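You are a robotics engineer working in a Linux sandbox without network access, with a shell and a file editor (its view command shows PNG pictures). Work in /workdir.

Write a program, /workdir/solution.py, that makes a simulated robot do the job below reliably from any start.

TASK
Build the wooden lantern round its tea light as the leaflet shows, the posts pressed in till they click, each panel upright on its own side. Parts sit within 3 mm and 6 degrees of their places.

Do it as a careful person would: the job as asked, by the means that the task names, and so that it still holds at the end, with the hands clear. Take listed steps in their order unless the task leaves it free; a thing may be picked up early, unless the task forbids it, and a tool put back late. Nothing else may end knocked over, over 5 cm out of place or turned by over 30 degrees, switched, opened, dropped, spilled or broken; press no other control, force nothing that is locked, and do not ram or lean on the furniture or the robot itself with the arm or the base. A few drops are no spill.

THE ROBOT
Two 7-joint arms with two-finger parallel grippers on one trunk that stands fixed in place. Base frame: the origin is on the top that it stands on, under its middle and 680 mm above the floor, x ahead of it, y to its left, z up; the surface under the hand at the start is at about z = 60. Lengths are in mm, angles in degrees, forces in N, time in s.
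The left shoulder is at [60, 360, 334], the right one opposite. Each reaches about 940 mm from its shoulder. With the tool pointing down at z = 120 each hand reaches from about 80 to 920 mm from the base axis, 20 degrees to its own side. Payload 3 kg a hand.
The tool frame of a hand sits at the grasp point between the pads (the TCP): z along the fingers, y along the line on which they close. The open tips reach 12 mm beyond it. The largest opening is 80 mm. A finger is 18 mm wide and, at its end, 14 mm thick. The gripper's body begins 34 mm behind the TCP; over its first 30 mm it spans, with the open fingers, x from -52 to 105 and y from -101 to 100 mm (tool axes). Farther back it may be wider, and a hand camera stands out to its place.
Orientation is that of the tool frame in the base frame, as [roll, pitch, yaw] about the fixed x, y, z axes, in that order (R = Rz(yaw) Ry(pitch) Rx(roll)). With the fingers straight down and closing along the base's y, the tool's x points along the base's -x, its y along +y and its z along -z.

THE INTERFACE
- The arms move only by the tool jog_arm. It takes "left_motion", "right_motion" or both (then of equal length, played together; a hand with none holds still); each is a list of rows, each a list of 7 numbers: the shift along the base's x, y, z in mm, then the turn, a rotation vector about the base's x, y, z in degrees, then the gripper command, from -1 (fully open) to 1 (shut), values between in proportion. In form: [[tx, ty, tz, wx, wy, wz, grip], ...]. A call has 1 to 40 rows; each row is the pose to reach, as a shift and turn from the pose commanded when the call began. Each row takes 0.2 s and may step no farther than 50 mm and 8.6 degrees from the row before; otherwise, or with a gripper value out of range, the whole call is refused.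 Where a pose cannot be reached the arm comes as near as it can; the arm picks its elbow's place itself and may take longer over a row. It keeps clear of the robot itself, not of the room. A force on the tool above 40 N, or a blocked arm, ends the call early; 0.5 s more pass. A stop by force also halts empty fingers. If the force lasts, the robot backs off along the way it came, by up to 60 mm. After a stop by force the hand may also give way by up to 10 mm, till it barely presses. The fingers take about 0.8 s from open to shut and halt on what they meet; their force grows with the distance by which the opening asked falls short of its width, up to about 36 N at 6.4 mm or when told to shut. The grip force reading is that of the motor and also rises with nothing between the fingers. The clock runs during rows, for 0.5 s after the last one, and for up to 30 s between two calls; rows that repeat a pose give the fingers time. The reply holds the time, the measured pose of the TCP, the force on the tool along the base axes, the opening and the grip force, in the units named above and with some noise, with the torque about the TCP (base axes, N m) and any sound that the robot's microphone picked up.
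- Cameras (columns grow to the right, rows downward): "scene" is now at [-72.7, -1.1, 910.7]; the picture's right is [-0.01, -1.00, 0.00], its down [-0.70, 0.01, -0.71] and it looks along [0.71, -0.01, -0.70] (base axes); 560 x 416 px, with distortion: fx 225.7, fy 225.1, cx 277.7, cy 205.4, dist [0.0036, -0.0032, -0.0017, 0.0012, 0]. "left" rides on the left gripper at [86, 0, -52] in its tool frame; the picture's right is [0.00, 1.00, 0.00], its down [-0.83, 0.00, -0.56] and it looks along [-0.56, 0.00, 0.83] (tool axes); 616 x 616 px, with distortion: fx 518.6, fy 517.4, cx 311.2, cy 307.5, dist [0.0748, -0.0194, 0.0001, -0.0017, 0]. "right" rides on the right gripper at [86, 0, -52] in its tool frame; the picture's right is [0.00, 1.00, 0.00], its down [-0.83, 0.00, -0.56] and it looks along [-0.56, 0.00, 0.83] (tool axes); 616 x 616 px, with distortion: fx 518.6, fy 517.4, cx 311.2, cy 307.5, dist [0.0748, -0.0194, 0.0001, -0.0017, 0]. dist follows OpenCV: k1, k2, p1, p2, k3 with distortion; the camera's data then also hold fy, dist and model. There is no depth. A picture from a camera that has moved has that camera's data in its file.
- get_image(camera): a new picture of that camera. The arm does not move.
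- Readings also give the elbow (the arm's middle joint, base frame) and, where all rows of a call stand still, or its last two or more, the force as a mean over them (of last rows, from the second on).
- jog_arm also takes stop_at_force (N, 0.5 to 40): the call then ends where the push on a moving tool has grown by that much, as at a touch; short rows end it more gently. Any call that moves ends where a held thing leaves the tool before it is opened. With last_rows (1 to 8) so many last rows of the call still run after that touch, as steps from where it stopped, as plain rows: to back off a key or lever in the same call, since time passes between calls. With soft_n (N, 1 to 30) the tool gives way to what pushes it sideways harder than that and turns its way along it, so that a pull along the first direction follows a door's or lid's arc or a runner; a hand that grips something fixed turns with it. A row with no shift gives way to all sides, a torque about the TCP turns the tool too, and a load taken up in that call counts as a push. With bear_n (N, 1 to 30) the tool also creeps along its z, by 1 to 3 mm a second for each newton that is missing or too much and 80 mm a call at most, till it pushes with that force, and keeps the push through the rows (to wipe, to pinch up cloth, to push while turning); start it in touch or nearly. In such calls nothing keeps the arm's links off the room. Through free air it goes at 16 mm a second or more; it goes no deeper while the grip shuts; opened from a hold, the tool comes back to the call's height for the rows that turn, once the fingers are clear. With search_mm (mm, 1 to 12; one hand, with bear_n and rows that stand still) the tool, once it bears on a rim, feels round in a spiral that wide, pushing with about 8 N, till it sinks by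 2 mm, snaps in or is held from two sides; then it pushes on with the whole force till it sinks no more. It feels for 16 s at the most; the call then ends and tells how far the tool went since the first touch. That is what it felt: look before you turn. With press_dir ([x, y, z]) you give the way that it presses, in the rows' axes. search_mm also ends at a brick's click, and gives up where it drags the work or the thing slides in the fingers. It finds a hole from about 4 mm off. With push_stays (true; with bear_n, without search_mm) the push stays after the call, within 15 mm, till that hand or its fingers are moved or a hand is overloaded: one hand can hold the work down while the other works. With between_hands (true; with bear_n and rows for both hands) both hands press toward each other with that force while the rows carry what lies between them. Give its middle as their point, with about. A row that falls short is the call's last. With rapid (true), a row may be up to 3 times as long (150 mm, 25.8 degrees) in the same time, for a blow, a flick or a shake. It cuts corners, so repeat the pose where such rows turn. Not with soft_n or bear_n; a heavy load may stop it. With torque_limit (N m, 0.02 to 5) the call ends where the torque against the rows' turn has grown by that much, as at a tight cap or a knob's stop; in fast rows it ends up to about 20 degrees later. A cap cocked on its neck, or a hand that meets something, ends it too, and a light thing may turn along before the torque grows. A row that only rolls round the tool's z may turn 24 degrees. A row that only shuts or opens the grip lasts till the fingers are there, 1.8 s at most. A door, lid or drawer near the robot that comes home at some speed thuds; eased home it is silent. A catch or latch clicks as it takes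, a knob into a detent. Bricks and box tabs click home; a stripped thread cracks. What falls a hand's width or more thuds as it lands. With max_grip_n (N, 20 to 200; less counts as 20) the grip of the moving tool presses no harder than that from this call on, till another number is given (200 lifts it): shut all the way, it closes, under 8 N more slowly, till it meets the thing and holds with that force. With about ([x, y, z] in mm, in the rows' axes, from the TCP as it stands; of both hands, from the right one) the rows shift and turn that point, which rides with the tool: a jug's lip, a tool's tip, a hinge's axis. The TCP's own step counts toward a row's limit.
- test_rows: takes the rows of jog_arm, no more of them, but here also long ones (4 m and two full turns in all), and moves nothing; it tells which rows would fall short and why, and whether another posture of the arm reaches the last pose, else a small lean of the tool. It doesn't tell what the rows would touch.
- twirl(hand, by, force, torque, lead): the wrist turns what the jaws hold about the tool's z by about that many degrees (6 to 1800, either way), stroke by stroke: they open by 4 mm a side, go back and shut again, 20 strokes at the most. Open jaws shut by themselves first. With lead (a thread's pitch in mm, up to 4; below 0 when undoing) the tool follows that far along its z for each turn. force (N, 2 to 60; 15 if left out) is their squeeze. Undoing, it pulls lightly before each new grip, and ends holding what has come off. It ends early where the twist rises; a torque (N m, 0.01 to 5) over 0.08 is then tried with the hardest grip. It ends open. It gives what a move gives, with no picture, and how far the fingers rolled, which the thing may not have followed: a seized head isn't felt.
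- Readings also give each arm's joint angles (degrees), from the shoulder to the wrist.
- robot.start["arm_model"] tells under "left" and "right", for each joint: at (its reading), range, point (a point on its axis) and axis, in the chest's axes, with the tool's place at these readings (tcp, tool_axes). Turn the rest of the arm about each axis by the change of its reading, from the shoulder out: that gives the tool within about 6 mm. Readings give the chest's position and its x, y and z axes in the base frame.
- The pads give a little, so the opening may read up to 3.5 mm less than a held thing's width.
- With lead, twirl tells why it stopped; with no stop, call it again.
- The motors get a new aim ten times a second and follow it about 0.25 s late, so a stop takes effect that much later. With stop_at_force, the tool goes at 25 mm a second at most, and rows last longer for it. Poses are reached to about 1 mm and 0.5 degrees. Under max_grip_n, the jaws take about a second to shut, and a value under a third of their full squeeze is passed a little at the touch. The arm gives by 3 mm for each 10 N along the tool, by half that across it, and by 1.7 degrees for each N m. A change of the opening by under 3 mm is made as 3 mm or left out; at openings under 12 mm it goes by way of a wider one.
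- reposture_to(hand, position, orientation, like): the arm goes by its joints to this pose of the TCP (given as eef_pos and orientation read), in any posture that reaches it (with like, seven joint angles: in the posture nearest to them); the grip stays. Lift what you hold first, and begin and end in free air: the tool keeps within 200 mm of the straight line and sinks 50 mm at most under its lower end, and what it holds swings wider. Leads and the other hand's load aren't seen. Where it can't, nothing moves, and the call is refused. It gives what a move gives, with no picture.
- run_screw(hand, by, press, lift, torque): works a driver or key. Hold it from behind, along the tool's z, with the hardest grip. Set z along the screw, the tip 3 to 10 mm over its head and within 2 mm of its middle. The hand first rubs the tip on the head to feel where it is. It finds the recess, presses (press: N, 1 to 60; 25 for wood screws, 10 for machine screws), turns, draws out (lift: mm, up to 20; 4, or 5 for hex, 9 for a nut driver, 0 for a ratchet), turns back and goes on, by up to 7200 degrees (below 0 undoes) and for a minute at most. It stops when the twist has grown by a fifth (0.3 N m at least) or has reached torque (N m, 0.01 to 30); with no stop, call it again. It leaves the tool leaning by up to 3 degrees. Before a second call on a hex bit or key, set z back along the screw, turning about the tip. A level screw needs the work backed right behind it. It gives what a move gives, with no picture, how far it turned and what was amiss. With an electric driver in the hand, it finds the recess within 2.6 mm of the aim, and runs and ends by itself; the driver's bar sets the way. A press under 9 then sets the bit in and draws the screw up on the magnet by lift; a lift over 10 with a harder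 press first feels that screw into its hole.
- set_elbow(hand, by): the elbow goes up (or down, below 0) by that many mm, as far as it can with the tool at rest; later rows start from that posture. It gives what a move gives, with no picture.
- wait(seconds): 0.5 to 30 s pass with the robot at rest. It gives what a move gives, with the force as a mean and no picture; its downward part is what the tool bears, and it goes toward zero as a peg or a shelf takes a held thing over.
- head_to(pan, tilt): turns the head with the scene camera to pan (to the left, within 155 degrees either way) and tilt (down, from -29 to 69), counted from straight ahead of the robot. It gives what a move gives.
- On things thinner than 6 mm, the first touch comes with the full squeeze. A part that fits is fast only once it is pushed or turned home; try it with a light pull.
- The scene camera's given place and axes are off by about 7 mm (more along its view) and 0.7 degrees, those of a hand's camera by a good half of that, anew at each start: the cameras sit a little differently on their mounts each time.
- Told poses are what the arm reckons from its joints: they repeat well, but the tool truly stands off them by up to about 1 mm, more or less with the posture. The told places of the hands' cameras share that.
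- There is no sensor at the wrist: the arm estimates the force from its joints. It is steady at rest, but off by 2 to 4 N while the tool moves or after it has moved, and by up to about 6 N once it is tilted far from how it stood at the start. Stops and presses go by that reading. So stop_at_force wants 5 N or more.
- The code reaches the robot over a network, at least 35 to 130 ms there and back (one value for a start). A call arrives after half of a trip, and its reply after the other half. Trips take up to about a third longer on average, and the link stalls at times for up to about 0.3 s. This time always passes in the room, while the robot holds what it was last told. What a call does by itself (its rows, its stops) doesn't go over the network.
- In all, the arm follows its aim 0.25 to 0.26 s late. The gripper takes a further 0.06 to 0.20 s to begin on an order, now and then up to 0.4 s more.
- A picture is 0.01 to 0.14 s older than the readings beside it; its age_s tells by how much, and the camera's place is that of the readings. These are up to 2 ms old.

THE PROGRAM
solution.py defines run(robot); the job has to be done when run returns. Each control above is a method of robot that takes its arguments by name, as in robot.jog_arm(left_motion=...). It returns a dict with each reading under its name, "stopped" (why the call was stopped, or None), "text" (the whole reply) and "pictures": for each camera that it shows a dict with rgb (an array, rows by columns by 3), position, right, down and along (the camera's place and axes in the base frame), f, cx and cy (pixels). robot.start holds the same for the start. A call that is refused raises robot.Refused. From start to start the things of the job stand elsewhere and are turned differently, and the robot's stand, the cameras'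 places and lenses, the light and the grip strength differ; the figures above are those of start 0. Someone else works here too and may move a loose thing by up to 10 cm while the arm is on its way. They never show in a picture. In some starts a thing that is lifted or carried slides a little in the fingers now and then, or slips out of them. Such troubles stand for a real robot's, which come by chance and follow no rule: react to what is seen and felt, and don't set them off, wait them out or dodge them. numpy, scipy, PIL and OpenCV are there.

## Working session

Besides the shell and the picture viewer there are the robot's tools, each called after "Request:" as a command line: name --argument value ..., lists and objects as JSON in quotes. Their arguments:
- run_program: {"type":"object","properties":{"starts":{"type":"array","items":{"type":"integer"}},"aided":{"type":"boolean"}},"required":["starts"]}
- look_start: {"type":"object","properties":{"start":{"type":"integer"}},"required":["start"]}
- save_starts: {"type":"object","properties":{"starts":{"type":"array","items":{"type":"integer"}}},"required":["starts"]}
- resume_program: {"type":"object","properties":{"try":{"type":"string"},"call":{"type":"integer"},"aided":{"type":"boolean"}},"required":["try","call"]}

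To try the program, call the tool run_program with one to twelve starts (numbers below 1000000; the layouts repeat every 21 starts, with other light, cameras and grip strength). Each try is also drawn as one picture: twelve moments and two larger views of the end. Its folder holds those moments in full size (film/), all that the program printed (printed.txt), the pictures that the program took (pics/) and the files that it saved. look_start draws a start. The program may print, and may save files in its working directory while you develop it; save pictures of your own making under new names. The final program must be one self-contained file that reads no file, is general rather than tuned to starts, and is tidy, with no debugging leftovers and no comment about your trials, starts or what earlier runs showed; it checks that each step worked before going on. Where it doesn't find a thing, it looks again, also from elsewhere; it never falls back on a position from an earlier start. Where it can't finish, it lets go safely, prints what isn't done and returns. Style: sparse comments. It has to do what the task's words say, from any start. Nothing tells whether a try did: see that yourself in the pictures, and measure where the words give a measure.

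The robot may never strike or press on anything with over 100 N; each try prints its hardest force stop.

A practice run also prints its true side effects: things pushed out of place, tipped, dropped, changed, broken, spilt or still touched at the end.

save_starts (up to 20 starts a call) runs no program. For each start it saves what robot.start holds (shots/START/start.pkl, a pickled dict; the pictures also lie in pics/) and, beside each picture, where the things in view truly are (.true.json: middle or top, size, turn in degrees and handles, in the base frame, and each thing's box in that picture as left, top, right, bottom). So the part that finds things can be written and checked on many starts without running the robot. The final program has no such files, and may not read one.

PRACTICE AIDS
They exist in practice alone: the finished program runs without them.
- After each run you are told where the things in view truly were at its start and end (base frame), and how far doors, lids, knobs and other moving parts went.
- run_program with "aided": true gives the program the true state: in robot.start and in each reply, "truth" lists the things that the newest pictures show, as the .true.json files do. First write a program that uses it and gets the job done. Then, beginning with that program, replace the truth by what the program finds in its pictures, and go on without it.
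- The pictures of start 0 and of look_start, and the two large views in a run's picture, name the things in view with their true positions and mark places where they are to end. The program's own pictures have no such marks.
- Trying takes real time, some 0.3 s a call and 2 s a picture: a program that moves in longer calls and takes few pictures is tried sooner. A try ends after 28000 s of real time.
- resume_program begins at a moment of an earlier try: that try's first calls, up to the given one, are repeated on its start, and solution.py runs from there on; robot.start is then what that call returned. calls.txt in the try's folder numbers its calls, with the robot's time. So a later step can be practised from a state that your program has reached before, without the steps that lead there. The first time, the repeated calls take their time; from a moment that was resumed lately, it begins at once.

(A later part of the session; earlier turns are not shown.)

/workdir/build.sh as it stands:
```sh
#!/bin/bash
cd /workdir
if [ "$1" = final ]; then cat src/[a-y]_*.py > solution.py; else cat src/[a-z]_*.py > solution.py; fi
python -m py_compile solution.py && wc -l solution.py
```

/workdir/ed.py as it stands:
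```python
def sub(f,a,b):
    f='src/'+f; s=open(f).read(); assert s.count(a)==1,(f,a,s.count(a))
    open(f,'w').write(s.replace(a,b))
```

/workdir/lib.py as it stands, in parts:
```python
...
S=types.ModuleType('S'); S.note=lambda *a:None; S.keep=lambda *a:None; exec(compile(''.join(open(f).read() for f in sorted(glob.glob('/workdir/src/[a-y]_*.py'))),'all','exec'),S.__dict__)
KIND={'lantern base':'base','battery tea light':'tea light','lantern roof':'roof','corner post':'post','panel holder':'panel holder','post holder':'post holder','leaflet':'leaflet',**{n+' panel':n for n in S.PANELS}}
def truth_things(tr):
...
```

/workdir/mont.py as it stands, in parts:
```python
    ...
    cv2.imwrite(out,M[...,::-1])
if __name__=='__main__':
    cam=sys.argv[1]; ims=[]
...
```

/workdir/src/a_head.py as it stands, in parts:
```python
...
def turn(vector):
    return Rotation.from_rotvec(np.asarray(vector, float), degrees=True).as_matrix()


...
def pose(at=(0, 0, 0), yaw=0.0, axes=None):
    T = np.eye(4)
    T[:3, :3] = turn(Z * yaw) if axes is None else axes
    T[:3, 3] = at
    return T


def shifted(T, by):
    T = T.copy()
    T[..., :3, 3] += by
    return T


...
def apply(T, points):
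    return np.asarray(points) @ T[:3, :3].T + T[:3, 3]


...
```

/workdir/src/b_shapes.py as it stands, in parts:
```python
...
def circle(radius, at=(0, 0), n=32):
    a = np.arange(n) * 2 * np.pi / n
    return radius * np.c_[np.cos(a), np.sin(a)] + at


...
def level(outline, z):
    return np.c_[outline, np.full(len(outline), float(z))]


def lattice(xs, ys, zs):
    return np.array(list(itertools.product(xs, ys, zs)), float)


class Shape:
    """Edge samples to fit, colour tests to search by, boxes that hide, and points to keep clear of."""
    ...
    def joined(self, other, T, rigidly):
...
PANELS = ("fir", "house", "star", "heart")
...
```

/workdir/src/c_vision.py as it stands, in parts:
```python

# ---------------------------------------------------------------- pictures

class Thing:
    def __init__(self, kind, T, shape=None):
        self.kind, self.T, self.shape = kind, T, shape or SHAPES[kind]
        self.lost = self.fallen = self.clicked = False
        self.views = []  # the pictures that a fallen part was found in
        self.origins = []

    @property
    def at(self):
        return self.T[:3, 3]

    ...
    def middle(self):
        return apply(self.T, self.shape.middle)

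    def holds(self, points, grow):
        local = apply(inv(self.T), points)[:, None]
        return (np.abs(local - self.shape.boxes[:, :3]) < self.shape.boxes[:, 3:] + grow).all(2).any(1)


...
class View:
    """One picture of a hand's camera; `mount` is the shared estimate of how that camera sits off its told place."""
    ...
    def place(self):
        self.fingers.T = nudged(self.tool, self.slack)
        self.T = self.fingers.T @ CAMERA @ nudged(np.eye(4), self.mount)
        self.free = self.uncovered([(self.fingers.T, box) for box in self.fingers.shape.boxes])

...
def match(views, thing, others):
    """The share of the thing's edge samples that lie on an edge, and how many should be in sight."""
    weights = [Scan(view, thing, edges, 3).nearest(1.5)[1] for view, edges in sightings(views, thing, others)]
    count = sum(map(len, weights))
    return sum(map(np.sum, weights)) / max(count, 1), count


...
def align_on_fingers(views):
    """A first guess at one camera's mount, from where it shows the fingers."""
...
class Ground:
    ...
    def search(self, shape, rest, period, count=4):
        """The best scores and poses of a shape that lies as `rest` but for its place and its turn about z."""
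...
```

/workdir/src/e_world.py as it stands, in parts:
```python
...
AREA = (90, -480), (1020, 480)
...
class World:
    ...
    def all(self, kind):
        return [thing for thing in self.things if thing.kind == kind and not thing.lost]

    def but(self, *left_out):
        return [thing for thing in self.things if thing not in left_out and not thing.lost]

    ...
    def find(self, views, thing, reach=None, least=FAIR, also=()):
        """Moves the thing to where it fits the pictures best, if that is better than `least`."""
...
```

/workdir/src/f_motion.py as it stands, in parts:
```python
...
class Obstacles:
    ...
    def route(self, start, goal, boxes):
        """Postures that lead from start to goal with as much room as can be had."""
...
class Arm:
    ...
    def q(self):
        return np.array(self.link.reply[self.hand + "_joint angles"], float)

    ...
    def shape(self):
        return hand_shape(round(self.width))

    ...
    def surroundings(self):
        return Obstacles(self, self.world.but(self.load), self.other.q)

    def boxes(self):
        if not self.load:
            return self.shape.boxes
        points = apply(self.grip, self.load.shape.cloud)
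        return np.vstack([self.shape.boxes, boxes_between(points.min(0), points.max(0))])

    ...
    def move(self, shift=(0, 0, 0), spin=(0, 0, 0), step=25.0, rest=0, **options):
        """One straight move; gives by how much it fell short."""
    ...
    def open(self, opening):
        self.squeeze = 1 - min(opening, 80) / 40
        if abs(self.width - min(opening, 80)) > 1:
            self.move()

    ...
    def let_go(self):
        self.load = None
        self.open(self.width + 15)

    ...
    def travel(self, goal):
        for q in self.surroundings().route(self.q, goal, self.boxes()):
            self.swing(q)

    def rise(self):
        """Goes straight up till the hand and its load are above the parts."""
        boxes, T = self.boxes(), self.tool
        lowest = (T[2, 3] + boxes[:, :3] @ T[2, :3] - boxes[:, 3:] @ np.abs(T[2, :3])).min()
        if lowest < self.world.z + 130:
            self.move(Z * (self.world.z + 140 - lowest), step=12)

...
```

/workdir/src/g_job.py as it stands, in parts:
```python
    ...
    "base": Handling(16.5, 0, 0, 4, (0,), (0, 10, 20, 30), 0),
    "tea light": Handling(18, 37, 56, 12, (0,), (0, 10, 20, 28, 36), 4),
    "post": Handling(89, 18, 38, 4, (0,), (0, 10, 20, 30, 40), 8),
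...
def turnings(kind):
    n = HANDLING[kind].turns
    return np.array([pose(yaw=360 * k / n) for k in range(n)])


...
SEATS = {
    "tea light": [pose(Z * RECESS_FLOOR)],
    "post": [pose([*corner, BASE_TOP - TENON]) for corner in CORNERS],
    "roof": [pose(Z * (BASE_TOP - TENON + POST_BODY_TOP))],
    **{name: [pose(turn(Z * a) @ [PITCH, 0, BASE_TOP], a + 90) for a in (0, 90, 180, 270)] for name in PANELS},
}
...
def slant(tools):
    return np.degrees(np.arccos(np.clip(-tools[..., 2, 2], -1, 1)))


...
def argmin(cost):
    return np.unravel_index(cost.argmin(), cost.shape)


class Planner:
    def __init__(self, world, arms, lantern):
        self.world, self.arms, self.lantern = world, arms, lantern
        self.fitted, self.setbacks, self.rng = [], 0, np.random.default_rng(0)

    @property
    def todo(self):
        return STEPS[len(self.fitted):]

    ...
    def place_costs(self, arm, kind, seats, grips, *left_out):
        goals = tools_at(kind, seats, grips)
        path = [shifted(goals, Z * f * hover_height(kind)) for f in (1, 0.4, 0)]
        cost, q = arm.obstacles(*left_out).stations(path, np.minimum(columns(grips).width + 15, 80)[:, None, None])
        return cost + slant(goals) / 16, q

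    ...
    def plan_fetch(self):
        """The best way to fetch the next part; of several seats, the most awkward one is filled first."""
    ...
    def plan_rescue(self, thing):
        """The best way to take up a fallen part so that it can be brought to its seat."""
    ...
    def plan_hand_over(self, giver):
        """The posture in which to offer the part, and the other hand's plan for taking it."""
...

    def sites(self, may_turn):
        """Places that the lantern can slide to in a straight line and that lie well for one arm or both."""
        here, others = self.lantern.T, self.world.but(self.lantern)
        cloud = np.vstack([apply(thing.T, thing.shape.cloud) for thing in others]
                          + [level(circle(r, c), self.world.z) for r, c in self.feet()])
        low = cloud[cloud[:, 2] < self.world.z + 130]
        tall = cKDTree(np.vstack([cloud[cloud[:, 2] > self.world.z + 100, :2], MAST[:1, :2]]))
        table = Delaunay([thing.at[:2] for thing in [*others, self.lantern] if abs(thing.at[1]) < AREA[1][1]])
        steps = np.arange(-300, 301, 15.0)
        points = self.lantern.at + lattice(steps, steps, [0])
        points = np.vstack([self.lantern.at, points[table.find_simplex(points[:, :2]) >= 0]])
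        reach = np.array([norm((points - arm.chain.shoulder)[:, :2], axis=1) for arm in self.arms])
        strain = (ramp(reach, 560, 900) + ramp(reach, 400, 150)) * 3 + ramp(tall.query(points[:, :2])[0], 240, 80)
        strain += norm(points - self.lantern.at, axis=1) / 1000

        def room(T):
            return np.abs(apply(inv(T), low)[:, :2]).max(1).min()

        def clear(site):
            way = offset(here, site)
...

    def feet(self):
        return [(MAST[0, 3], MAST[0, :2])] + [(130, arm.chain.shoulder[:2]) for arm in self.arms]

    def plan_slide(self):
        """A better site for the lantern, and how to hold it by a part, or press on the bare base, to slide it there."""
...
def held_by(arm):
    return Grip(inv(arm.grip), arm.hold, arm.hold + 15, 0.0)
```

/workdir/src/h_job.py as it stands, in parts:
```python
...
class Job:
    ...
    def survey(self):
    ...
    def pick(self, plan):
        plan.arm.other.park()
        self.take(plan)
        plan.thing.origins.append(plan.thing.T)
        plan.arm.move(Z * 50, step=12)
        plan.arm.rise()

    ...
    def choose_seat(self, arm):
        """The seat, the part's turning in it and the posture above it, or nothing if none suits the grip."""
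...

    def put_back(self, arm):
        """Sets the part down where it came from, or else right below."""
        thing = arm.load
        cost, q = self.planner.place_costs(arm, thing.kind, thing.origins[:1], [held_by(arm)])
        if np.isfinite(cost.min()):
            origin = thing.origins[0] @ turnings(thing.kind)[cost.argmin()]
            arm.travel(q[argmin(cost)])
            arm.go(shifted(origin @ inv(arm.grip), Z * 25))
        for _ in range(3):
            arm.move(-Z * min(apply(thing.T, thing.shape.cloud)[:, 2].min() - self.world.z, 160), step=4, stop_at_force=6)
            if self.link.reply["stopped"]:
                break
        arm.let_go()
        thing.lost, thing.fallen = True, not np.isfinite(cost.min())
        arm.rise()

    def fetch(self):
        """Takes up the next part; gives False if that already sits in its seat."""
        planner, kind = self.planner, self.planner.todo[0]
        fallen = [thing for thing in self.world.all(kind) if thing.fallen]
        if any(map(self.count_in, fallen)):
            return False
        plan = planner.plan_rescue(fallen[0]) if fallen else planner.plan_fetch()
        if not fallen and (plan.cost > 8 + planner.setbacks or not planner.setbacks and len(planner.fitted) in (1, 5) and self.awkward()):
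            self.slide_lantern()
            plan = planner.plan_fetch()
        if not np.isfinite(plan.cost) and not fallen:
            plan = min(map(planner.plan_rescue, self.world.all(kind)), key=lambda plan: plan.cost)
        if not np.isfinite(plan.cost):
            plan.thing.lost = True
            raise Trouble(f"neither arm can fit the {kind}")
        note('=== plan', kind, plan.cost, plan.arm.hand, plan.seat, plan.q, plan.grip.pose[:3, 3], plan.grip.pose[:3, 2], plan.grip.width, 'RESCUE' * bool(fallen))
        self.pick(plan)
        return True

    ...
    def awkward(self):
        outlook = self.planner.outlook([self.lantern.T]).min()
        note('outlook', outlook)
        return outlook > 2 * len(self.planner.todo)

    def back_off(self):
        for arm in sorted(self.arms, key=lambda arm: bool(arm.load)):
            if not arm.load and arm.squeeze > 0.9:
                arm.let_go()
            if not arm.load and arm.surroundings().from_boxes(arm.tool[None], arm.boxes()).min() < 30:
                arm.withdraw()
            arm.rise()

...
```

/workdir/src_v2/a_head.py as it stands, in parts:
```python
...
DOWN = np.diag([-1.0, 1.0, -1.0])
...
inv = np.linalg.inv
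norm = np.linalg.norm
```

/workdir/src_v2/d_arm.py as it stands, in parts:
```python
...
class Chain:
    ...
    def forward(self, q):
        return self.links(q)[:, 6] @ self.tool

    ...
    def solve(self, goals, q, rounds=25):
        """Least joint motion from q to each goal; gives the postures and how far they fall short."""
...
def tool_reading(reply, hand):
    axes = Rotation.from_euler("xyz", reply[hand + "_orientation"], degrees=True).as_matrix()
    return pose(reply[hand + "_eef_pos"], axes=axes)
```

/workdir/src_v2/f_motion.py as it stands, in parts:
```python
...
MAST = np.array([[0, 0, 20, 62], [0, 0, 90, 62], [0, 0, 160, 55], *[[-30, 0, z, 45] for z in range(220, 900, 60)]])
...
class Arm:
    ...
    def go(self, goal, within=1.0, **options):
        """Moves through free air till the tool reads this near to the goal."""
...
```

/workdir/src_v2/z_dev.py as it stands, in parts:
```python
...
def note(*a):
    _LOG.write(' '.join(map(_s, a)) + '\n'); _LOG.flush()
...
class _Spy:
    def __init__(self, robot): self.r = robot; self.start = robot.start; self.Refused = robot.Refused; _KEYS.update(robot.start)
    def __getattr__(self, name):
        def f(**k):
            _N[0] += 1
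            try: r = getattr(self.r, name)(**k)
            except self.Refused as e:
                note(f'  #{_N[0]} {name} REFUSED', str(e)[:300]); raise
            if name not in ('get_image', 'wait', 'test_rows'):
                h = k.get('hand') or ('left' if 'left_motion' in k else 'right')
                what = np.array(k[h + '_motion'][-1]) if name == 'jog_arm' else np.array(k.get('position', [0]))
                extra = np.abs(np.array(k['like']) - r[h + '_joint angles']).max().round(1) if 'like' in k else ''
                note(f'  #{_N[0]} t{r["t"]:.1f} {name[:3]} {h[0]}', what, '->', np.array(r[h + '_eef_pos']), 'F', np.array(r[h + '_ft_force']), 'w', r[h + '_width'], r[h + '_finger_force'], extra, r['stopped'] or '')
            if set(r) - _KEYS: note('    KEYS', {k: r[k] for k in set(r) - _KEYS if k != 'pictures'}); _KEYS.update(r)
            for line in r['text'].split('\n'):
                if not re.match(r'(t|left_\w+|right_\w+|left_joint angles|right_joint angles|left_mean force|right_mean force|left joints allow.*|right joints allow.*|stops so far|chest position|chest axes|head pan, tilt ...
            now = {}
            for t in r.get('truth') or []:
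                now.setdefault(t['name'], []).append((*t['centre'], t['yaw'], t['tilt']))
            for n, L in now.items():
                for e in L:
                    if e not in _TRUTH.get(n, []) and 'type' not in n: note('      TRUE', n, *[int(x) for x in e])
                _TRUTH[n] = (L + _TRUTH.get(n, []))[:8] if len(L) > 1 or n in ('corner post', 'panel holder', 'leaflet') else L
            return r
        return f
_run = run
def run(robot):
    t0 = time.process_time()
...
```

```bash
cd /workdir && python - <<'EOF'
from ed import sub
sub('c_vision.py','''        self.views = []  # the pictures that a fallen part was found in
        self.origins = []
''','''        self.origin, self.views = T, []  # where it was taken from; the pictures that it was found in after a fall
''')
sub('h_job.py','''        plan.thing.origins.append(plan.thing.T)
''','''        if not plan.thing.fallen:
            plan.thing.origin = plan.thing.T
''')
s=open('src/h_job.py').read()
a=s.index('    def put_back'); b=s.index('    def fetch')
s=s[:a]+'''    def put_back(self, arm):
        """Sets the part down where it came from, or else on a free piece of the table."""
        thing, lying = arm.load, pose(axes=DOWN) @ arm.grip
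        lying = shifted(lying, -Z * apply(lying, thing.shape.cloud)[:, 2].min() - apply(lying, thing.shape.middle) * [1, 1, 0])
        spots = [thing.origin] + [pose(spot, yaw) @ lying for spot in self.planner.free_spots(thing) for yaw in range(0, 360, 60)]
        cost, q = self.planner.place_costs(arm, thing.kind, spots, [held_by(arm)])
        cost[:, 1:] += 20
        _, s, t = argmin(cost)
        if np.isfinite(cost.min()):
            arm.travel(q[0, s, t])
            arm.go(shifted(spots[s] @ turnings(thing.kind)[t] @ inv(arm.grip), Z * 25))
        for _ in range(3):
            arm.move(-Z * min(apply(thing.T, thing.shape.cloud)[:, 2].min() - self.world.z, 160), step=4, stop_at_force=6)
            if self.link.reply["stopped"]:
                break
        arm.let_go()
        thing.lost, thing.fallen = True, s > 0 or not np.isfinite(cost.min())
        arm.rise()

'''+s[b:]
open('src/h_job.py','w').write(s)
sub('h_job.py','''    def back_off(self):
''','''    def back_off(self):
        for thing in self.world.things:
            thing.lost |= thing.fallen and not self.carrier
''')
sub('g_job.py','''    def sites(self, may_turn):
        """Places that the lantern can slide to in a straight line and that lie well for one arm or both."""
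        here, others = self.lantern.T, self.world.but(self.lantern)
        cloud = np.vstack([apply(thing.T, thing.shape.cloud) for thing in others]
                          + [level(circle(r, c), self.world.z) for r, c in self.feet()])
        low = cloud[cloud[:, 2] < self.world.z + 130]
        tall = cKDTree(np.vstack([cloud[cloud[:, 2] > self.world.z + 100, :2], MAST[:1, :2]]))
        table = Delaunay([thing.at[:2] for thing in [*others, self.lantern] if abs(thing.at[1]) < AREA[1][1]])
        steps = np.arange(-300, 301, 15.0)
        points = self.lantern.at + lattice(steps, steps, [0])
        points = np.vstack([self.lantern.at, points[table.find_simplex(points[:, :2]) >= 0]])
''','''    def clutter(self, *left_out):
        feet = [circle(MAST[0, 3])] + [circle(130, arm.chain.shoulder[:2]) for arm in self.arms]
        return np.vstack([apply(thing.T, thing.shape.cloud) for thing in self.world.but(*left_out)]
                         + [level(foot, self.world.z) for foot in feet])

    def free_spots(self, thing):
        room = cKDTree(self.clutter(thing)[:, :2]).query(self.table[:, :2])[0]
        return self.table[np.argsort(-room)[:60:5]]

    def sites(self, may_turn):
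        """Places that the lantern can slide to in a straight line and that lie well for one arm or both."""
        here, cloud = self.lantern.T, self.clutter(self.lantern)
        low = cloud[cloud[:, 2] < self.world.z + 130]
        tall = cKDTree(np.vstack([cloud[cloud[:, 2] > self.world.z + 100, :2], MAST[:1, :2]]))
        points = np.vstack([self.lantern.at, self.table[norm(self.table - self.lantern.at, axis=1) < 320]])
''')
sub('g_job.py','''    def feet(self):
        return [(MAST[0, 3], MAST[0, :2])] + [(130, arm.chain.shoulder[:2]) for arm in self.arms]

''','')
sub('g_job.py','''        self.fitted, self.setbacks, self.rng = [], 0, np.random.default_rng(0)
''','''        self.fitted, self.setbacks, self.rng = [], 0, np.random.default_rng(0)
        between = Delaunay([thing.at[:2] for thing in world.but() if abs(thing.at[1]) < AREA[1][1]])
        points = lattice(*(np.arange(low, high, 15.0) for low, high in zip(*AREA)), [world.z])
        self.table = points[between.find_simplex(points[:, :2]) >= 0]
''')
EOF
cat > off.py <<'EOF'
from lib import *
class Fake:
    Refused=RuntimeError
    def __init__(s,st): s.start=dict(st)
def setq(job,arm,q):
    T=arm.chain.forward(np.array(q)[None])[0]; r=job.link.reply
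    r[arm.hand+'_joint angles']=list(q); r[arm.hand+'_eef_pos']=list(T[:3,3]); r[arm.hand+'_orientation']=list(S.Rotation.from_matrix(T[:3,:3]).as_euler('xyz',degrees=True))
def unplain(p):
    sh=S.Shape(0); sh.__dict__.update(p[2]); return S.Thing(p[0],p[1],sh)
def layout(s):
    f=f'/workdir/v/layout{s}.pkl'
    if not os.path.exists(f):
        views,M,things,st=survey(s); w=S.World(); w.z=[t for t in things if t.kind=='base'][0].at[2]
        if not any(t.kind=='leaflet' for t in things):
            for h in S.HANDS: S.align_on_fingers([v for v in views if v.mount is M[h]])
            for k in ('leaflet','post holder','panel holder','panel holder'):
                t=S.Thing(k,S.pose()); t.lost=True; w.things.append(t); w.find(views,t)
        pickle.dump(({k:v for k,v in st.items() if k!='pictures'},w.z,[(t.kind,t.T) for t in w.things+things]),open(f,'wb'))
    return pickle.load(open(f,'rb'))
def mkjob(s):
    st,z,things=layout(s)
    job=S.Job(Fake(st)); w=job.world
    for arm in job.arms: setq(job,arm,arm.home); job.link.reply[arm.hand+'_width']=38
    w.z=z; w.things=[S.Thing(*t) for t in things]; job.lantern=w.all('base')[0]; job.planner=S.Planner(w,job.arms,job.lantern)
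    return job
def advance(job,out,route=True):
    P=job.planner; L=job.lantern; kind=P.todo[0]; plan=P.plan_fetch()
    if plan.cost>8 or len(P.fitted) in (1,5) and job.awkward():
        sl=P.plan_slide()
        if sl: L.T=sl.seat; out.append(f'SLIDE{sl.arm.hand[0]}{sl.cost:.0f}({L.at[0]:.0f},{L.at[1]:.0f})'); plan=P.plan_fetch()
        else: out.append('noslide')
    out.append(f'{kind[:2]}:{plan.arm.hand[0]}{plan.cost:.1f}/{S.slant(plan.grip.pose):.0f}')
    return plan
def commit(job,plan):
    P=job.planner; L=job.lantern; kind=P.todo[0]
    job.world.things.remove(plan.thing); L.shape=L.shape.joined(plan.thing.shape,S.SEATS[kind][plan.seat],kind!="tea light"); P.fitted.append((kind,plan.seat))
def dry(s):
    job=mkjob(s); P=job.planner; out=[f'{s}:']; t0=time.time()
    while P.todo:
        plan=advance(job,out)
        if not np.isfinite(plan.cost): break
        arm=plan.arm; setq(job,arm.other,arm.other.home)
        try:
            r=arm.surroundings().route(arm.q,plan.q,arm.boxes()); out[-1]+=f'r{len(r)}'
            setq(job,arm,arm.chain.solve(S.shifted(plan.thing.T@plan.grip.pose,S.Z*135)[None],plan.q[None])[0][0])
            arm.load,arm.grip,arm.hold=plan.thing,S.inv(plan.grip.pose),plan.grip.width; job.seat=plan.seat
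            seat,q=job.choose_seat(arm); r=arm.surroundings().route(arm.q,q,arm.boxes()); out[-1]+=f'{len(r)}'; setq(job,arm,q)
        except S.Trouble as e: out.append('['+str(e)+']')
        arm.load=None
        commit(job,plan)
    return ' '.join(out)+f' cpu {time.time()-t0:.0f}'
def load(f):
    d=pickle.load(open(f,'rb')); views=[]; mounts={}
    for im,focal,mid,lens,tool,mount,slack,op in d['views']:
        m=mounts.setdefault(tuple(mount),mount)
        v=S.View(dict(rgb=im,f=focal[0],fy=focal[1],cx=mid[0],cy=mid[1],dist=lens),tool,op,m); v.slack=slack; v.place(); views.append(v)
    return views,[unplain(p) for p in d['things']],[unplain(p) for p in d['others']]
if __name__=='__main__':
    from multiprocessing import Pool
    with Pool(2) as p:
        for r in p.imap(dry,map(int,sys.argv[1:])): print(r,flush=True)
EOF
export OMP_NUM_THREADS=1 OPENBLAS_NUM_THREADS=1; time timeout 570 python off.py $(seq 0 20)
```

```text
0: te:l6.3/28r11 SLIDEl9(720,75) po:r5.1/30r12 po:r2.5/10r11 po:r2.2/10r12 po:r1.7/10r11 fi:l1.3/0r11 ho:l0.2/0r11 st:r1.2/0r11 he:r0.9/0r11 ro:l1.7/12r12 cpu 13
1: te:l2.5/10r21 SLIDEl2(375,-75) po:r1.5/0r11 po:r1.1/0r11 po:r0.8/0r11 po:r0.8/0r11 fi:l0.7/0r21 ho:l0.6/0r11 st:r0.7/0r11 he:r0.4/0r11 ro:l0.6/0r11 cpu 26
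2: te:l1.7/0r11 SLIDEl3(630,30) po:r0.4/0r11 po:r0.3/0r11 po:r0.7/0r11 po:r0.5/0r11 fi:l0.1/0r11 ho:l0.1/0r11 st:r0.1/0r11 he:r0.2/0r11 ro:l1.5/0r11 cpu 15
3: te:l2.1/10r11 po:r3.4/10r12 po:r3.0/20r21 po:r1.7/10r11 po:r2.7/10r12 fi:l2.6/9r21 ho:l0.8/0r21 st:r3.3/9r11 he:r0.8/0r11 ro:l1.9/12r22 cpu 8
4: te:l1.8/0r21 po:r2.6/10r11 po:r1.8/10r11 po:r0.8/0r11 po:r0.6/0r11 fi:l0.8/0r11 ho:l0.5/0r11 st:r0.8/0r11 he:r1.1/0r11 ro:l1.9/12r22 cpu 8
5: te:l1.5/0r21 po:l1.1/0r11 po:l1.0/0r11 po:l1.7/10r11 po:r0.8/0r11 fi:l0.5/0r21 ho:l2.1/0r11 st:l1.2/0r11 he:l0.4/0r11 ro:l3.1/12r12 cpu 9
6: te:l1.3/0r11 po:r2.9/10r11 po:r2.8/20r11 po:r1.9/10r11 po:r4.6/30r21 fi:l0.3/0r21 ho:l2.2/9r11 st:r1.9/9r11 he:r0.9/0r11 ro:l0.8/0r22 cpu 8multiprocessing.pool.RemoteTraceback: 
"""
Traceback (most recent call last):
  File "/workdir/off.py", line 38, in dry
    job=mkjob(s); P=job.planner; out=[f'{s}:']; t0=time.time()
  File "/workdir/off.py", line 21, in mkjob
    st,z,things=layout(s)
                ~~~~~~^^^
  File "/workdir/off.py", line 13, in layout
    views,M,things,st=survey(s); w=S.World(); w.z=[t for t in things if t.kind=='base'][0].at[2]
                      ~~~~~~^^^
  File "/workdir/lib.py", line 9, in survey
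    LOG,r,st=pickle.load(open(f'/workdir/runs/007_start{s}/survey.pkl','rb')); M={h:np.zeros(6) for h in S.HANDS}
                         ~~~~^^^^^^^^^^^^^^^^^^^^^^^^^^^^^^^^^^^^^^^^^^^^^^^
FileNotFoundError: [Errno 2] No such file or directory: '/workdir/runs/007_start7/survey.pkl'
"""

The above exception was the direct cause of the following exception:

Traceback (most recent call last):
  File "/workdir/off.py", line 61, in <module>
    for r in p.imap(dry,map(int,sys.argv[1:])): print(r,flush=True)
             ~~~~~~^^^^^^^^^^^^^^^^^^^^^^^^^^^
FileNotFoundError: [Errno 2] No such file or directory: '/workdir/runs/007_start7/survey.pkl'

real	1m7.238s
user	2m9.700s
sys	0m1.308s
```

```bash
cd /workdir && ls -d runs/007_* | tr '\n' ' '; ls runs/*/k001_survey.pkl | tr '\n' ' '; ls shots/8 shots/8/pics; python - <<'EOF'
import json,glob,collections
for s in range(21):
    L=[]
    for ss in (s,s+21):
      for f in glob.glob(f'/workdir/shots/{ss}/pics/*scene.true.json'):
        d=json.load(open(f)); d=d['things'] if isinstance(d,dict) and 'things' in d else d
        L.append(dict(collections.Counter(t['name'][:9] for t in d if 'type' not in t['name'])))
    print(s,[sum(l.values()) for l in L], L[0] if s<2 else '')
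print(d[0])
EOF
```

```text
runs/007_start0 runs/007_start1 runs/007_start15 runs/007_start17 runs/007_start2 runs/007_start20 runs/007_start3 runs/007_start4 runs/007_start5 runs/007_start6 runs/007_start8 runs/007_start9 runs/008_start9/k001_survey.pkl runs/009_start1/k001_survey.pkl runs/009_start3/k001_survey.pkl runs/009_start4/k001_survey.pkl runs/009_start5/k001_survey.pkl runs/009_start6/k001_survey.pkl runs/009_start8/k001_survey.pkl runs/013_start0/k001_survey.pkl runs/013_start1/k001_survey.pkl runs/013_start10/k001_survey.pkl runs/013_start15/k001_survey.pkl runs/013_start20/k001_survey.pkl runs/013_start7/k001_survey.pkl runs/014_start0/k001_survey.pkl runs/014_start10/k001_survey.pkl runs/014_start11/k001_survey.pkl runs/014_start13/k001_survey.pkl runs/014_start14/k001_survey.pkl runs/014_start15/k001_survey.pkl runs/014_start16/k001_survey.pkl runs/014_start19/k001_survey.pkl shots/8:
pics
start.pkl

shots/8/pics:
000_left.json
000_left.png
000_left.true.json
000_right.json
000_right.png
000_right.true.json
000_scene.json
000_scene.png
000_scene.true.json
0 [15, 15] {'lantern b': 1, 'battery t': 1, 'fir panel': 1, 'house pan': 1, 'star pane': 1, 'heart pan': 1, 'lantern r': 1, 'corner po': 4, 'leaflet': 2, 'foiled tr': 1, 'panel hol': 1}
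1 [15, 15] {'lantern b': 1, 'battery t': 1, 'fir panel': 1, 'house pan': 1, 'star pane': 1, 'heart pan': 1, 'lantern r': 1, 'corner po': 4, 'leaflet': 1, 'panel hol': 2, 'brass hea': 1}
2 [15, 15] 
3 [14, 15] 
4 [15, 15] 
5 [15, 15] 
6 [15, 15] 
7 [15, 15] 
8 [15, 15] 
9 [15, 15] 
10 [15, 14] 
11 [15, 15] 
12 [14, 15] 
13 [15, 15] 
14 [15, 15] 
15 [15, 15] 
16 [15, 15] 
17 [15, 15] 
18 [14, 14] 
19 [15] 
20 [16] 
{'name': 'lantern base', 'centre': [851.0, -40.0, 66.0], 'size': [116.0, 116.0, 12.0], 'yaw': 44.0, 'tilt': 0, 'foot_top_z': [60.0, 72.0], 'box': [289, 181, 322, 204]}
```

```bash
cd /workdir && python - <<'EOF'
s=open('off.py').read()
s=s.replace('''    if not os.path.exists(f):
        views,M''','''    ks=[k for k in sorted(glob.glob('/workdir/runs/*/k001_survey.pkl')) if int(k.split('start')[1].split('/')[0])%21==s and int(k.split('/')[3][:3])>=13]
    if not os.path.exists(f) and ks:
        _,things,_=load(ks[-1]); st=pickle.load(open(f'/workdir/shots/{s}/start.pkl','rb'))
        pickle.dump(({k:v for k,v in st.items() if k!='pictures'},[t for t in things if t.kind=='base'][0].at[2],[(t.kind,t.T) for t in things]),open(f,'wb'))
    if not os.path.exists(f):
        views,M''')
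open('off.py','w').write(s)
EOF
export OMP_NUM_THREADS=1 OPENBLAS_NUM_THREADS=1; time timeout 570 python off.py 7 8 9 10 11 13 14 15 16 17 19 20
```

```text
7: te:l2.9/10r21 po:l3.1/10r11 po:r2.7/10r11 po:r1.2/0r11 po:r1.1/0r11 fi:l0.8/0r11 ho:l1.1/0r12 st:r1.2/0r11 he:l0.6/0r11 ro:l0.8/0r12 cpu 8
8: te:l5.2/20r22 po:l3.4/20r11 po:l1.8/10r11 po:r1.2/0r11 po:r1.0/0r11 fi:l1.7/9r21 ho:l1.1/0r11 st:r2.5/0r21 he:r0.9/0r11 ro:l2.0/12r12 cpu 8
9: te:l1.9/0r21 po:l2.9/20r11 po:r1.9/10r11 po:r1.4/0r11 po:r0.8/0r11 fi:l1.3/0r21 ho:l1.5/0r11 st:r1.0/0r11 he:r1.2/0r11 ro:l1.9/12r22 cpu 8
10: te:r4.1/20r12 SLIDEl2(375,-75) po:r1.3/0r11 po:r1.2/0r11 po:r0.6/0r11 po:r1.5/10r12 fi:l0.5/0r21 ho:l1.3/0r11 st:r0.5/0r11 he:l0.9/0r11 ro:l3.1/12r12 cpu 22
11: te:l2.2/0r11 po:r1.9/10r11 po:r1.7/10r11 po:r0.6/0r11 po:r0.7/0r11 fi:l0.6/0r11 ho:l0.5/0r11 st:r1.2/0r21 he:r0.6/0r11 ro:l1.6/0r22 cpu 9
13: te:l3.3/10r11 SLIDEr3(240,0) po:r2.1/10r11 po:r1.2/0r11 po:r1.4/0r11 po:r1.7/10r11 fi:l1.0/0r21 ho:r2.2/0r11 st:r1.2/0r11 he:r1.1/0r11 ro:l1.7/0r11 cpu 22
14: te:l4.2/20r11 po:r2.0/10r11 po:r1.1/0r11 po:r2.7/20r11 po:r2.6/20r11 fi:l0.7/0r21 ho:l1.2/0r11 st:r0.6/0r11 he:r0.7/0r11 ro:l1.9/12r22 cpu 8
15: te:r7.3/28r11 SLIDEr9(750,-45) po:r3.2/20r11 po:r1.6/10r11 po:r1.8/10r12 po:r2.0/10r11 fi:r3.1/9r12 ho:l2.1/9r11 st:r0.4/0r11 he:r0.7/0r11 ro:l2.2/12r12 cpu 13
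16: te:l6.4/36r22 SLIDEr5(315,-90) po:r2.5/10r11 po:r2.1/10r11 po:r0.8/0r11 po:r1.7/10r11 fi:l0.7/0r21 ho:l0.1/0r11 st:r0.8/0r11 he:l0.7/0r11 ro:l2.0/12r12 cpu 23
17: SLIDEl3(735,0) te:r2.0/0r11 po:r3.1/20r12 po:r1.9/10r12 po:r0.5/0r11 po:r0.6/0r12 fi:l1.7/0r11 ho:l0.3/0r11 st:r2.0/9r11 he:r0.3/0r11 ro:l1.7/12r12 cpu 16
19: te:l1.6/0r21 SLIDEl2(375,-45) po:r1.3/0r11 po:r1.0/0r11 po:r1.7/10r11 po:l4.7/30r11 fi:l0.3/0r11 ho:r2.0/0r11 st:r0.6/0r11 he:r0.6/0r11 ro:l0.6/0r22 cpu 23
20: SLIDEr4(675,45) te:l2.2/10r11 po:r1.8/10r12 po:r1.4/0r11 po:r0.3/0r11 po:r0.5/0r12 fi:l0.3/0r11 ho:l0.2/0r11 st:r1.2/0r11 he:l0.7/0r11 ro:l1.6/0r11 cpu 19
real	1m37.335s
user	3m6.687s
sys	0m1.458s
```

```bash
cd /workdir && cat > t12.py <<'EOF'
from off import *
def lying(kind,rng):
    if kind=='post': R=S.turn(S.X*90)
    elif kind=='tea light': R=S.turn(S.X*rng.choice([90,134]))
    elif kind=='roof': R=S.turn(S.X*149)
    else: R=S.turn(S.X*90)
    return S.pose(yaw=rng.uniform(0,360))@S.pose(axes=R)
def one(s):
    job=mkjob(s); P=job.planner; rng=np.random.default_rng(s); out=[f'{s}:']; w=job.world
    while P.todo:
        plan=advance(job,[]); kind=P.todo[0]; th=plan.thing; T0=th.T
        for rep in range(1):
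            tree=S.cKDTree(P.clutter(th))
            while True:
                T=lying(kind,rng); c=rng.choice([job.lantern.at,T0[:3,3]])[:2]+rng.normal(size=2)*70
                pts=S.apply(T,th.shape.cloud); T=S.shifted(T,np.r_[c-S.apply(T,th.shape.middle)[:2],w.z-pts[:,2].min()+0.8*(kind in S.PANELS)])
                pts=S.apply(T,th.shape.cloud)
                if tree.query(pts)[0].min()>4 and not any(o.holds(pts,0).any() for o in w.but(th)) and 100<c[0]<900: break
            th.T=T; th.fallen=True; t0=time.time()
            for a in job.arms: setq(job,a,a.home)
            r=P.plan_rescue(th); txt=f'{kind[:2]}:{r.cost:.0f}'
            if np.isfinite(r.cost):
                arm=r.arm; txt+=arm.hand[0]
                setq(job,arm,arm.chain.solve(S.shifted(th.T@r.grip.pose,S.Z*135)[None],r.q[None])[0][0])
                arm.load,arm.grip,arm.hold=th,S.inv(r.grip.pose),r.grip.width; job.seat=None; job.link.reply[arm.hand+'_width']=r.grip.width
                try:
                  for _ in range(3):
                    if job.choose_seat(arm): txt+='.'; break
                    q,hp=P.plan_hand_over(arm); setq(job,arm.other,arm.other.home)
                    arm.surroundings().route(arm.q,q,arm.boxes()); setq(job,arm,q); th.T=arm.tool@arm.grip
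                    b=hp.arm; job.link.reply[b.hand+'_width']=hp.grip.opening; n=len(b.surroundings().route(b.q,hp.q,b.boxes()))
                    txt+=f'>{hp.cost:.0f}/z{th.middle[2]-w.z:.0f}'
                    setq(job,b,b.chain.solve((th.T@hp.grip.pose)[None],hp.q[None])[0][0]); arm.load=None; setq(job,arm,arm.home)
                    arm=b; arm.load,arm.grip,arm.hold=th,S.inv(hp.grip.pose),hp.grip.width; job.link.reply[arm.hand+'_width']=hp.grip.width
                except S.Trouble as e: txt+=f'[{e}]'
                arm.load=None
            else: txt+=f'@{tree.query(pts)[0].min():.0f},{th.middle[:2].round()}'
            out.append(txt+f'({time.time()-t0:.0f}s)')
            for a in job.arms: setq(job,a,a.home); job.link.reply[a.hand+'_width']=38
        th.T=T0; th.fallen=False; commit(job,plan)
    return ' '.join(out)
from multiprocessing import Pool
with Pool(2) as p:
    for r in p.imap(one,map(int,sys.argv[1:])): print(r,flush=True)
EOF
export OMP_NUM_THREADS=1 OPENBLAS_NUM_THREADS=1; time timeout 570 python t12.py 0 1 3 4 11 15
```

```text
0: te:22r>19/z233.(5s) po:25l>23/z193.(2s) po:inf@26,[881. -96.](0s) po:inf@64,[848. -17.](0s) po:27r>25/z235>13/z238.(6s) fi:inf@5,[626. -23.](1s) ho:32l>26/z224>13/z275.(5s) st:20r>16/z240.(3s) he:19r>15/z198.(3s) ro:inf@71,[824. 241.](0s)
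1: te:22r>22/z178.(11s) po:inf@7,[ 297. -101.](1s) po:inf@5,[498. -83.](1s) po:15r>13/z217.(5s) po:19l>16/z218.(4s) fi:30l>26/z210>13/z244.(13s) ho:30l>26/z211>13/z240.(8s) st:31r>26/z229>13/z224.(7s) he:19r>15/z188.(4s) ro:inf@25,[ 317. -227.](0s)
3: te:18r>17/z230.(12s) po:inf@7,[263. 104.](1s) po:inf@19,[239. 272.](0s) po:16l>13/z199.(4s) po:15l>13/z184.(4s) fi:22l>16/z177.(6s) ho:27r>20/z214.(2s) st:23r>17/z163.(3s) he:21l>16/z163.(4s) ro:inf@9,[ 135. -218.](0s)
4: te:18l>19/z219.(12s) po:23l>19/z166.(6s) po:29r>25/z230>13/z221.(14s) po:15l>13/z182.(4s) po:14r.(1s) fi:inf@19,[370. -35.](1s) ho:inf@23,[140.  47.](1s) st:21l>16/z216.(3s) he:inf@35,[388. -39.](2s) ro:inf@30,[ 138. -166.](0s)
11: te:18l>19/z227.(12s) po:17r>13/z198.(6s) po:inf@9,[160.  22.](0s) po:15r>13/z230.(4s) po:inf@15,[165.  19.](0s) fi:inf@5,[ 282. -159.](1s) ho:21r>15/z192.(4s) st:21l>16/z226.(3s) he:20l>16/z198.(3s) ro:inf@24,[ 257. -261.](0s)
15: te:21l>21/z227.(5s) po:inf@19,[708. 102.](0s) po:inf@19,[ 889. -122.](0s) po:16r>14/z250.(3s) po:inf@21,[887. -31.](0s) fi:32l>27/z218>14/z272.(9s) ho:inf@22,[881.  26.](0s) st:inf@19,[893.   7.](0s) he:inf@7,[ 504. -258.](0s) ro:inf@96,[819. 220.](0s)
real	2m35.209s
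user	4m40.405s
sys	0m1.370s
```

```bash
cd /workdir && python - <<'EOF'
from ed import sub
sub('z_dev.py','''            try: r = getattr(self.r, name)(**k)
''','''            try: r = self.inject(name, k) or getattr(self.r, name)(**k)
''')
sub('z_dev.py','''    def __getattr__(self, name):''','''    def inject(self, name, k):
        job = _JOB[0]; arm = job and job.carrier
        if not arm or name not in ('jog_arm', 'reposture_to') or arm.other.load: return None
        h = arm.hand; kind = arm.load.kind
        if name == 'jog_arm' and (h + '_motion' not in k or 'bear_n' in k) or k.get('hand', h) != h: return None
        if _RNG[0].random() >= _INJECT.get(kind, _INJECT.get('panel' if kind in PANELS else '', 0)) or _DROPS[kind] >= 1 + (kind == 'post'): return None
        _DROPS[kind] += 1
        if name == 'jog_arm':
            rows = k[h + '_motion']; rows = rows[:_RNG[0].integers(1, len(rows) + 1)]
            self.r.jog_arm(**{**k, h + '_motion': rows})
        else: self.r.reposture_to(**k)
        g = max(-1, 1 - (arm.hold + 8) / 40)
        self.r.jog_arm(**{h + '_motion': [[0, 0, 0, 0, 0, 0, g]] * 2}); _N[0] += 2
        r = self.r.jog_arm(**{h + '_motion': [[0, 0, 0, 0, 0, 0, 1]] * 3})
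        note('INJECTED', kind, apply(tool_reading(r, h) @ arm.grip, arm.load.shape.middle))
        return r
    def __getattr__(self, name):''')
sub('z_dev.py','''_run = run
''','''_INJECT = {}
_JOB = [None]; _RNG = [None]; _DROPS = collections.Counter()
_jinit = Job.__init__
def _ji(self, robot):
    _jinit(self, robot); _JOB[0] = self; _RNG[0] = np.random.default_rng(int(robot.start['pictures']['left']['rgb'].sum()))
Job.__init__ = _ji
_run = run
''')
EOF
cat > st.py <<'EOF'
import sys,glob,re,os
for d in sorted(glob.glob(f'/workdir/runs/{sys.argv[1]}_start*'),key=lambda d:int(d.split('start')[-1])):
    if not os.path.exists(d+'/log.txt'): print(d,'no log'); continue
    L=open(d+'/log.txt').read().split('\n'); out=[]; call=0; z=''
    for l in L:
        m=re.match(r'  #(\d+)',l)
        if m:
            call=m.group(1); m=re.search(r' (jog|rep) . .*-> \[(.*?)\]',l)
            if m: z=m.group(1)[0]+'z'+m.group(2).split()[2].split('.')[0]
        if l.startswith('=== plan'): w=l[9:].replace('tea light','tea').split(); out.append(f'{w[0][:2]}{w[2][0].upper()}{float(w[1]):.0f}'+'r'*('RESCUE' in l))
        elif l.startswith('=== '): out.append(l.split()[1].upper())
        elif l.startswith('searched'): out.append('s')
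        elif l.startswith('INJ'): out.append('INJ')
        elif l.startswith('top press'): out.append('TOP')
        elif l.startswith('!!!'):
            t=l[12:].replace('the ','')
            t=f'SLIP {z}' if 'slipped' in t else t[:48]
            if not (out and out[-1].endswith(t+']')): out.append(f'[#{call} {t}]')
        elif 'REFUSED' in l: out.append(f'REF#{call}')
        elif 'Error' in l: out.append(l[:100])
        elif l.startswith('cpu'): out.append(l.split('.')[0])
    p=open(d+'/printed.txt').read().strip().split('\n')
    print(d.split('/')[-1][4:],' '.join(out),'|',p[-1][:28])
EOF
./build.sh
```

```text
2034 solution.py
```

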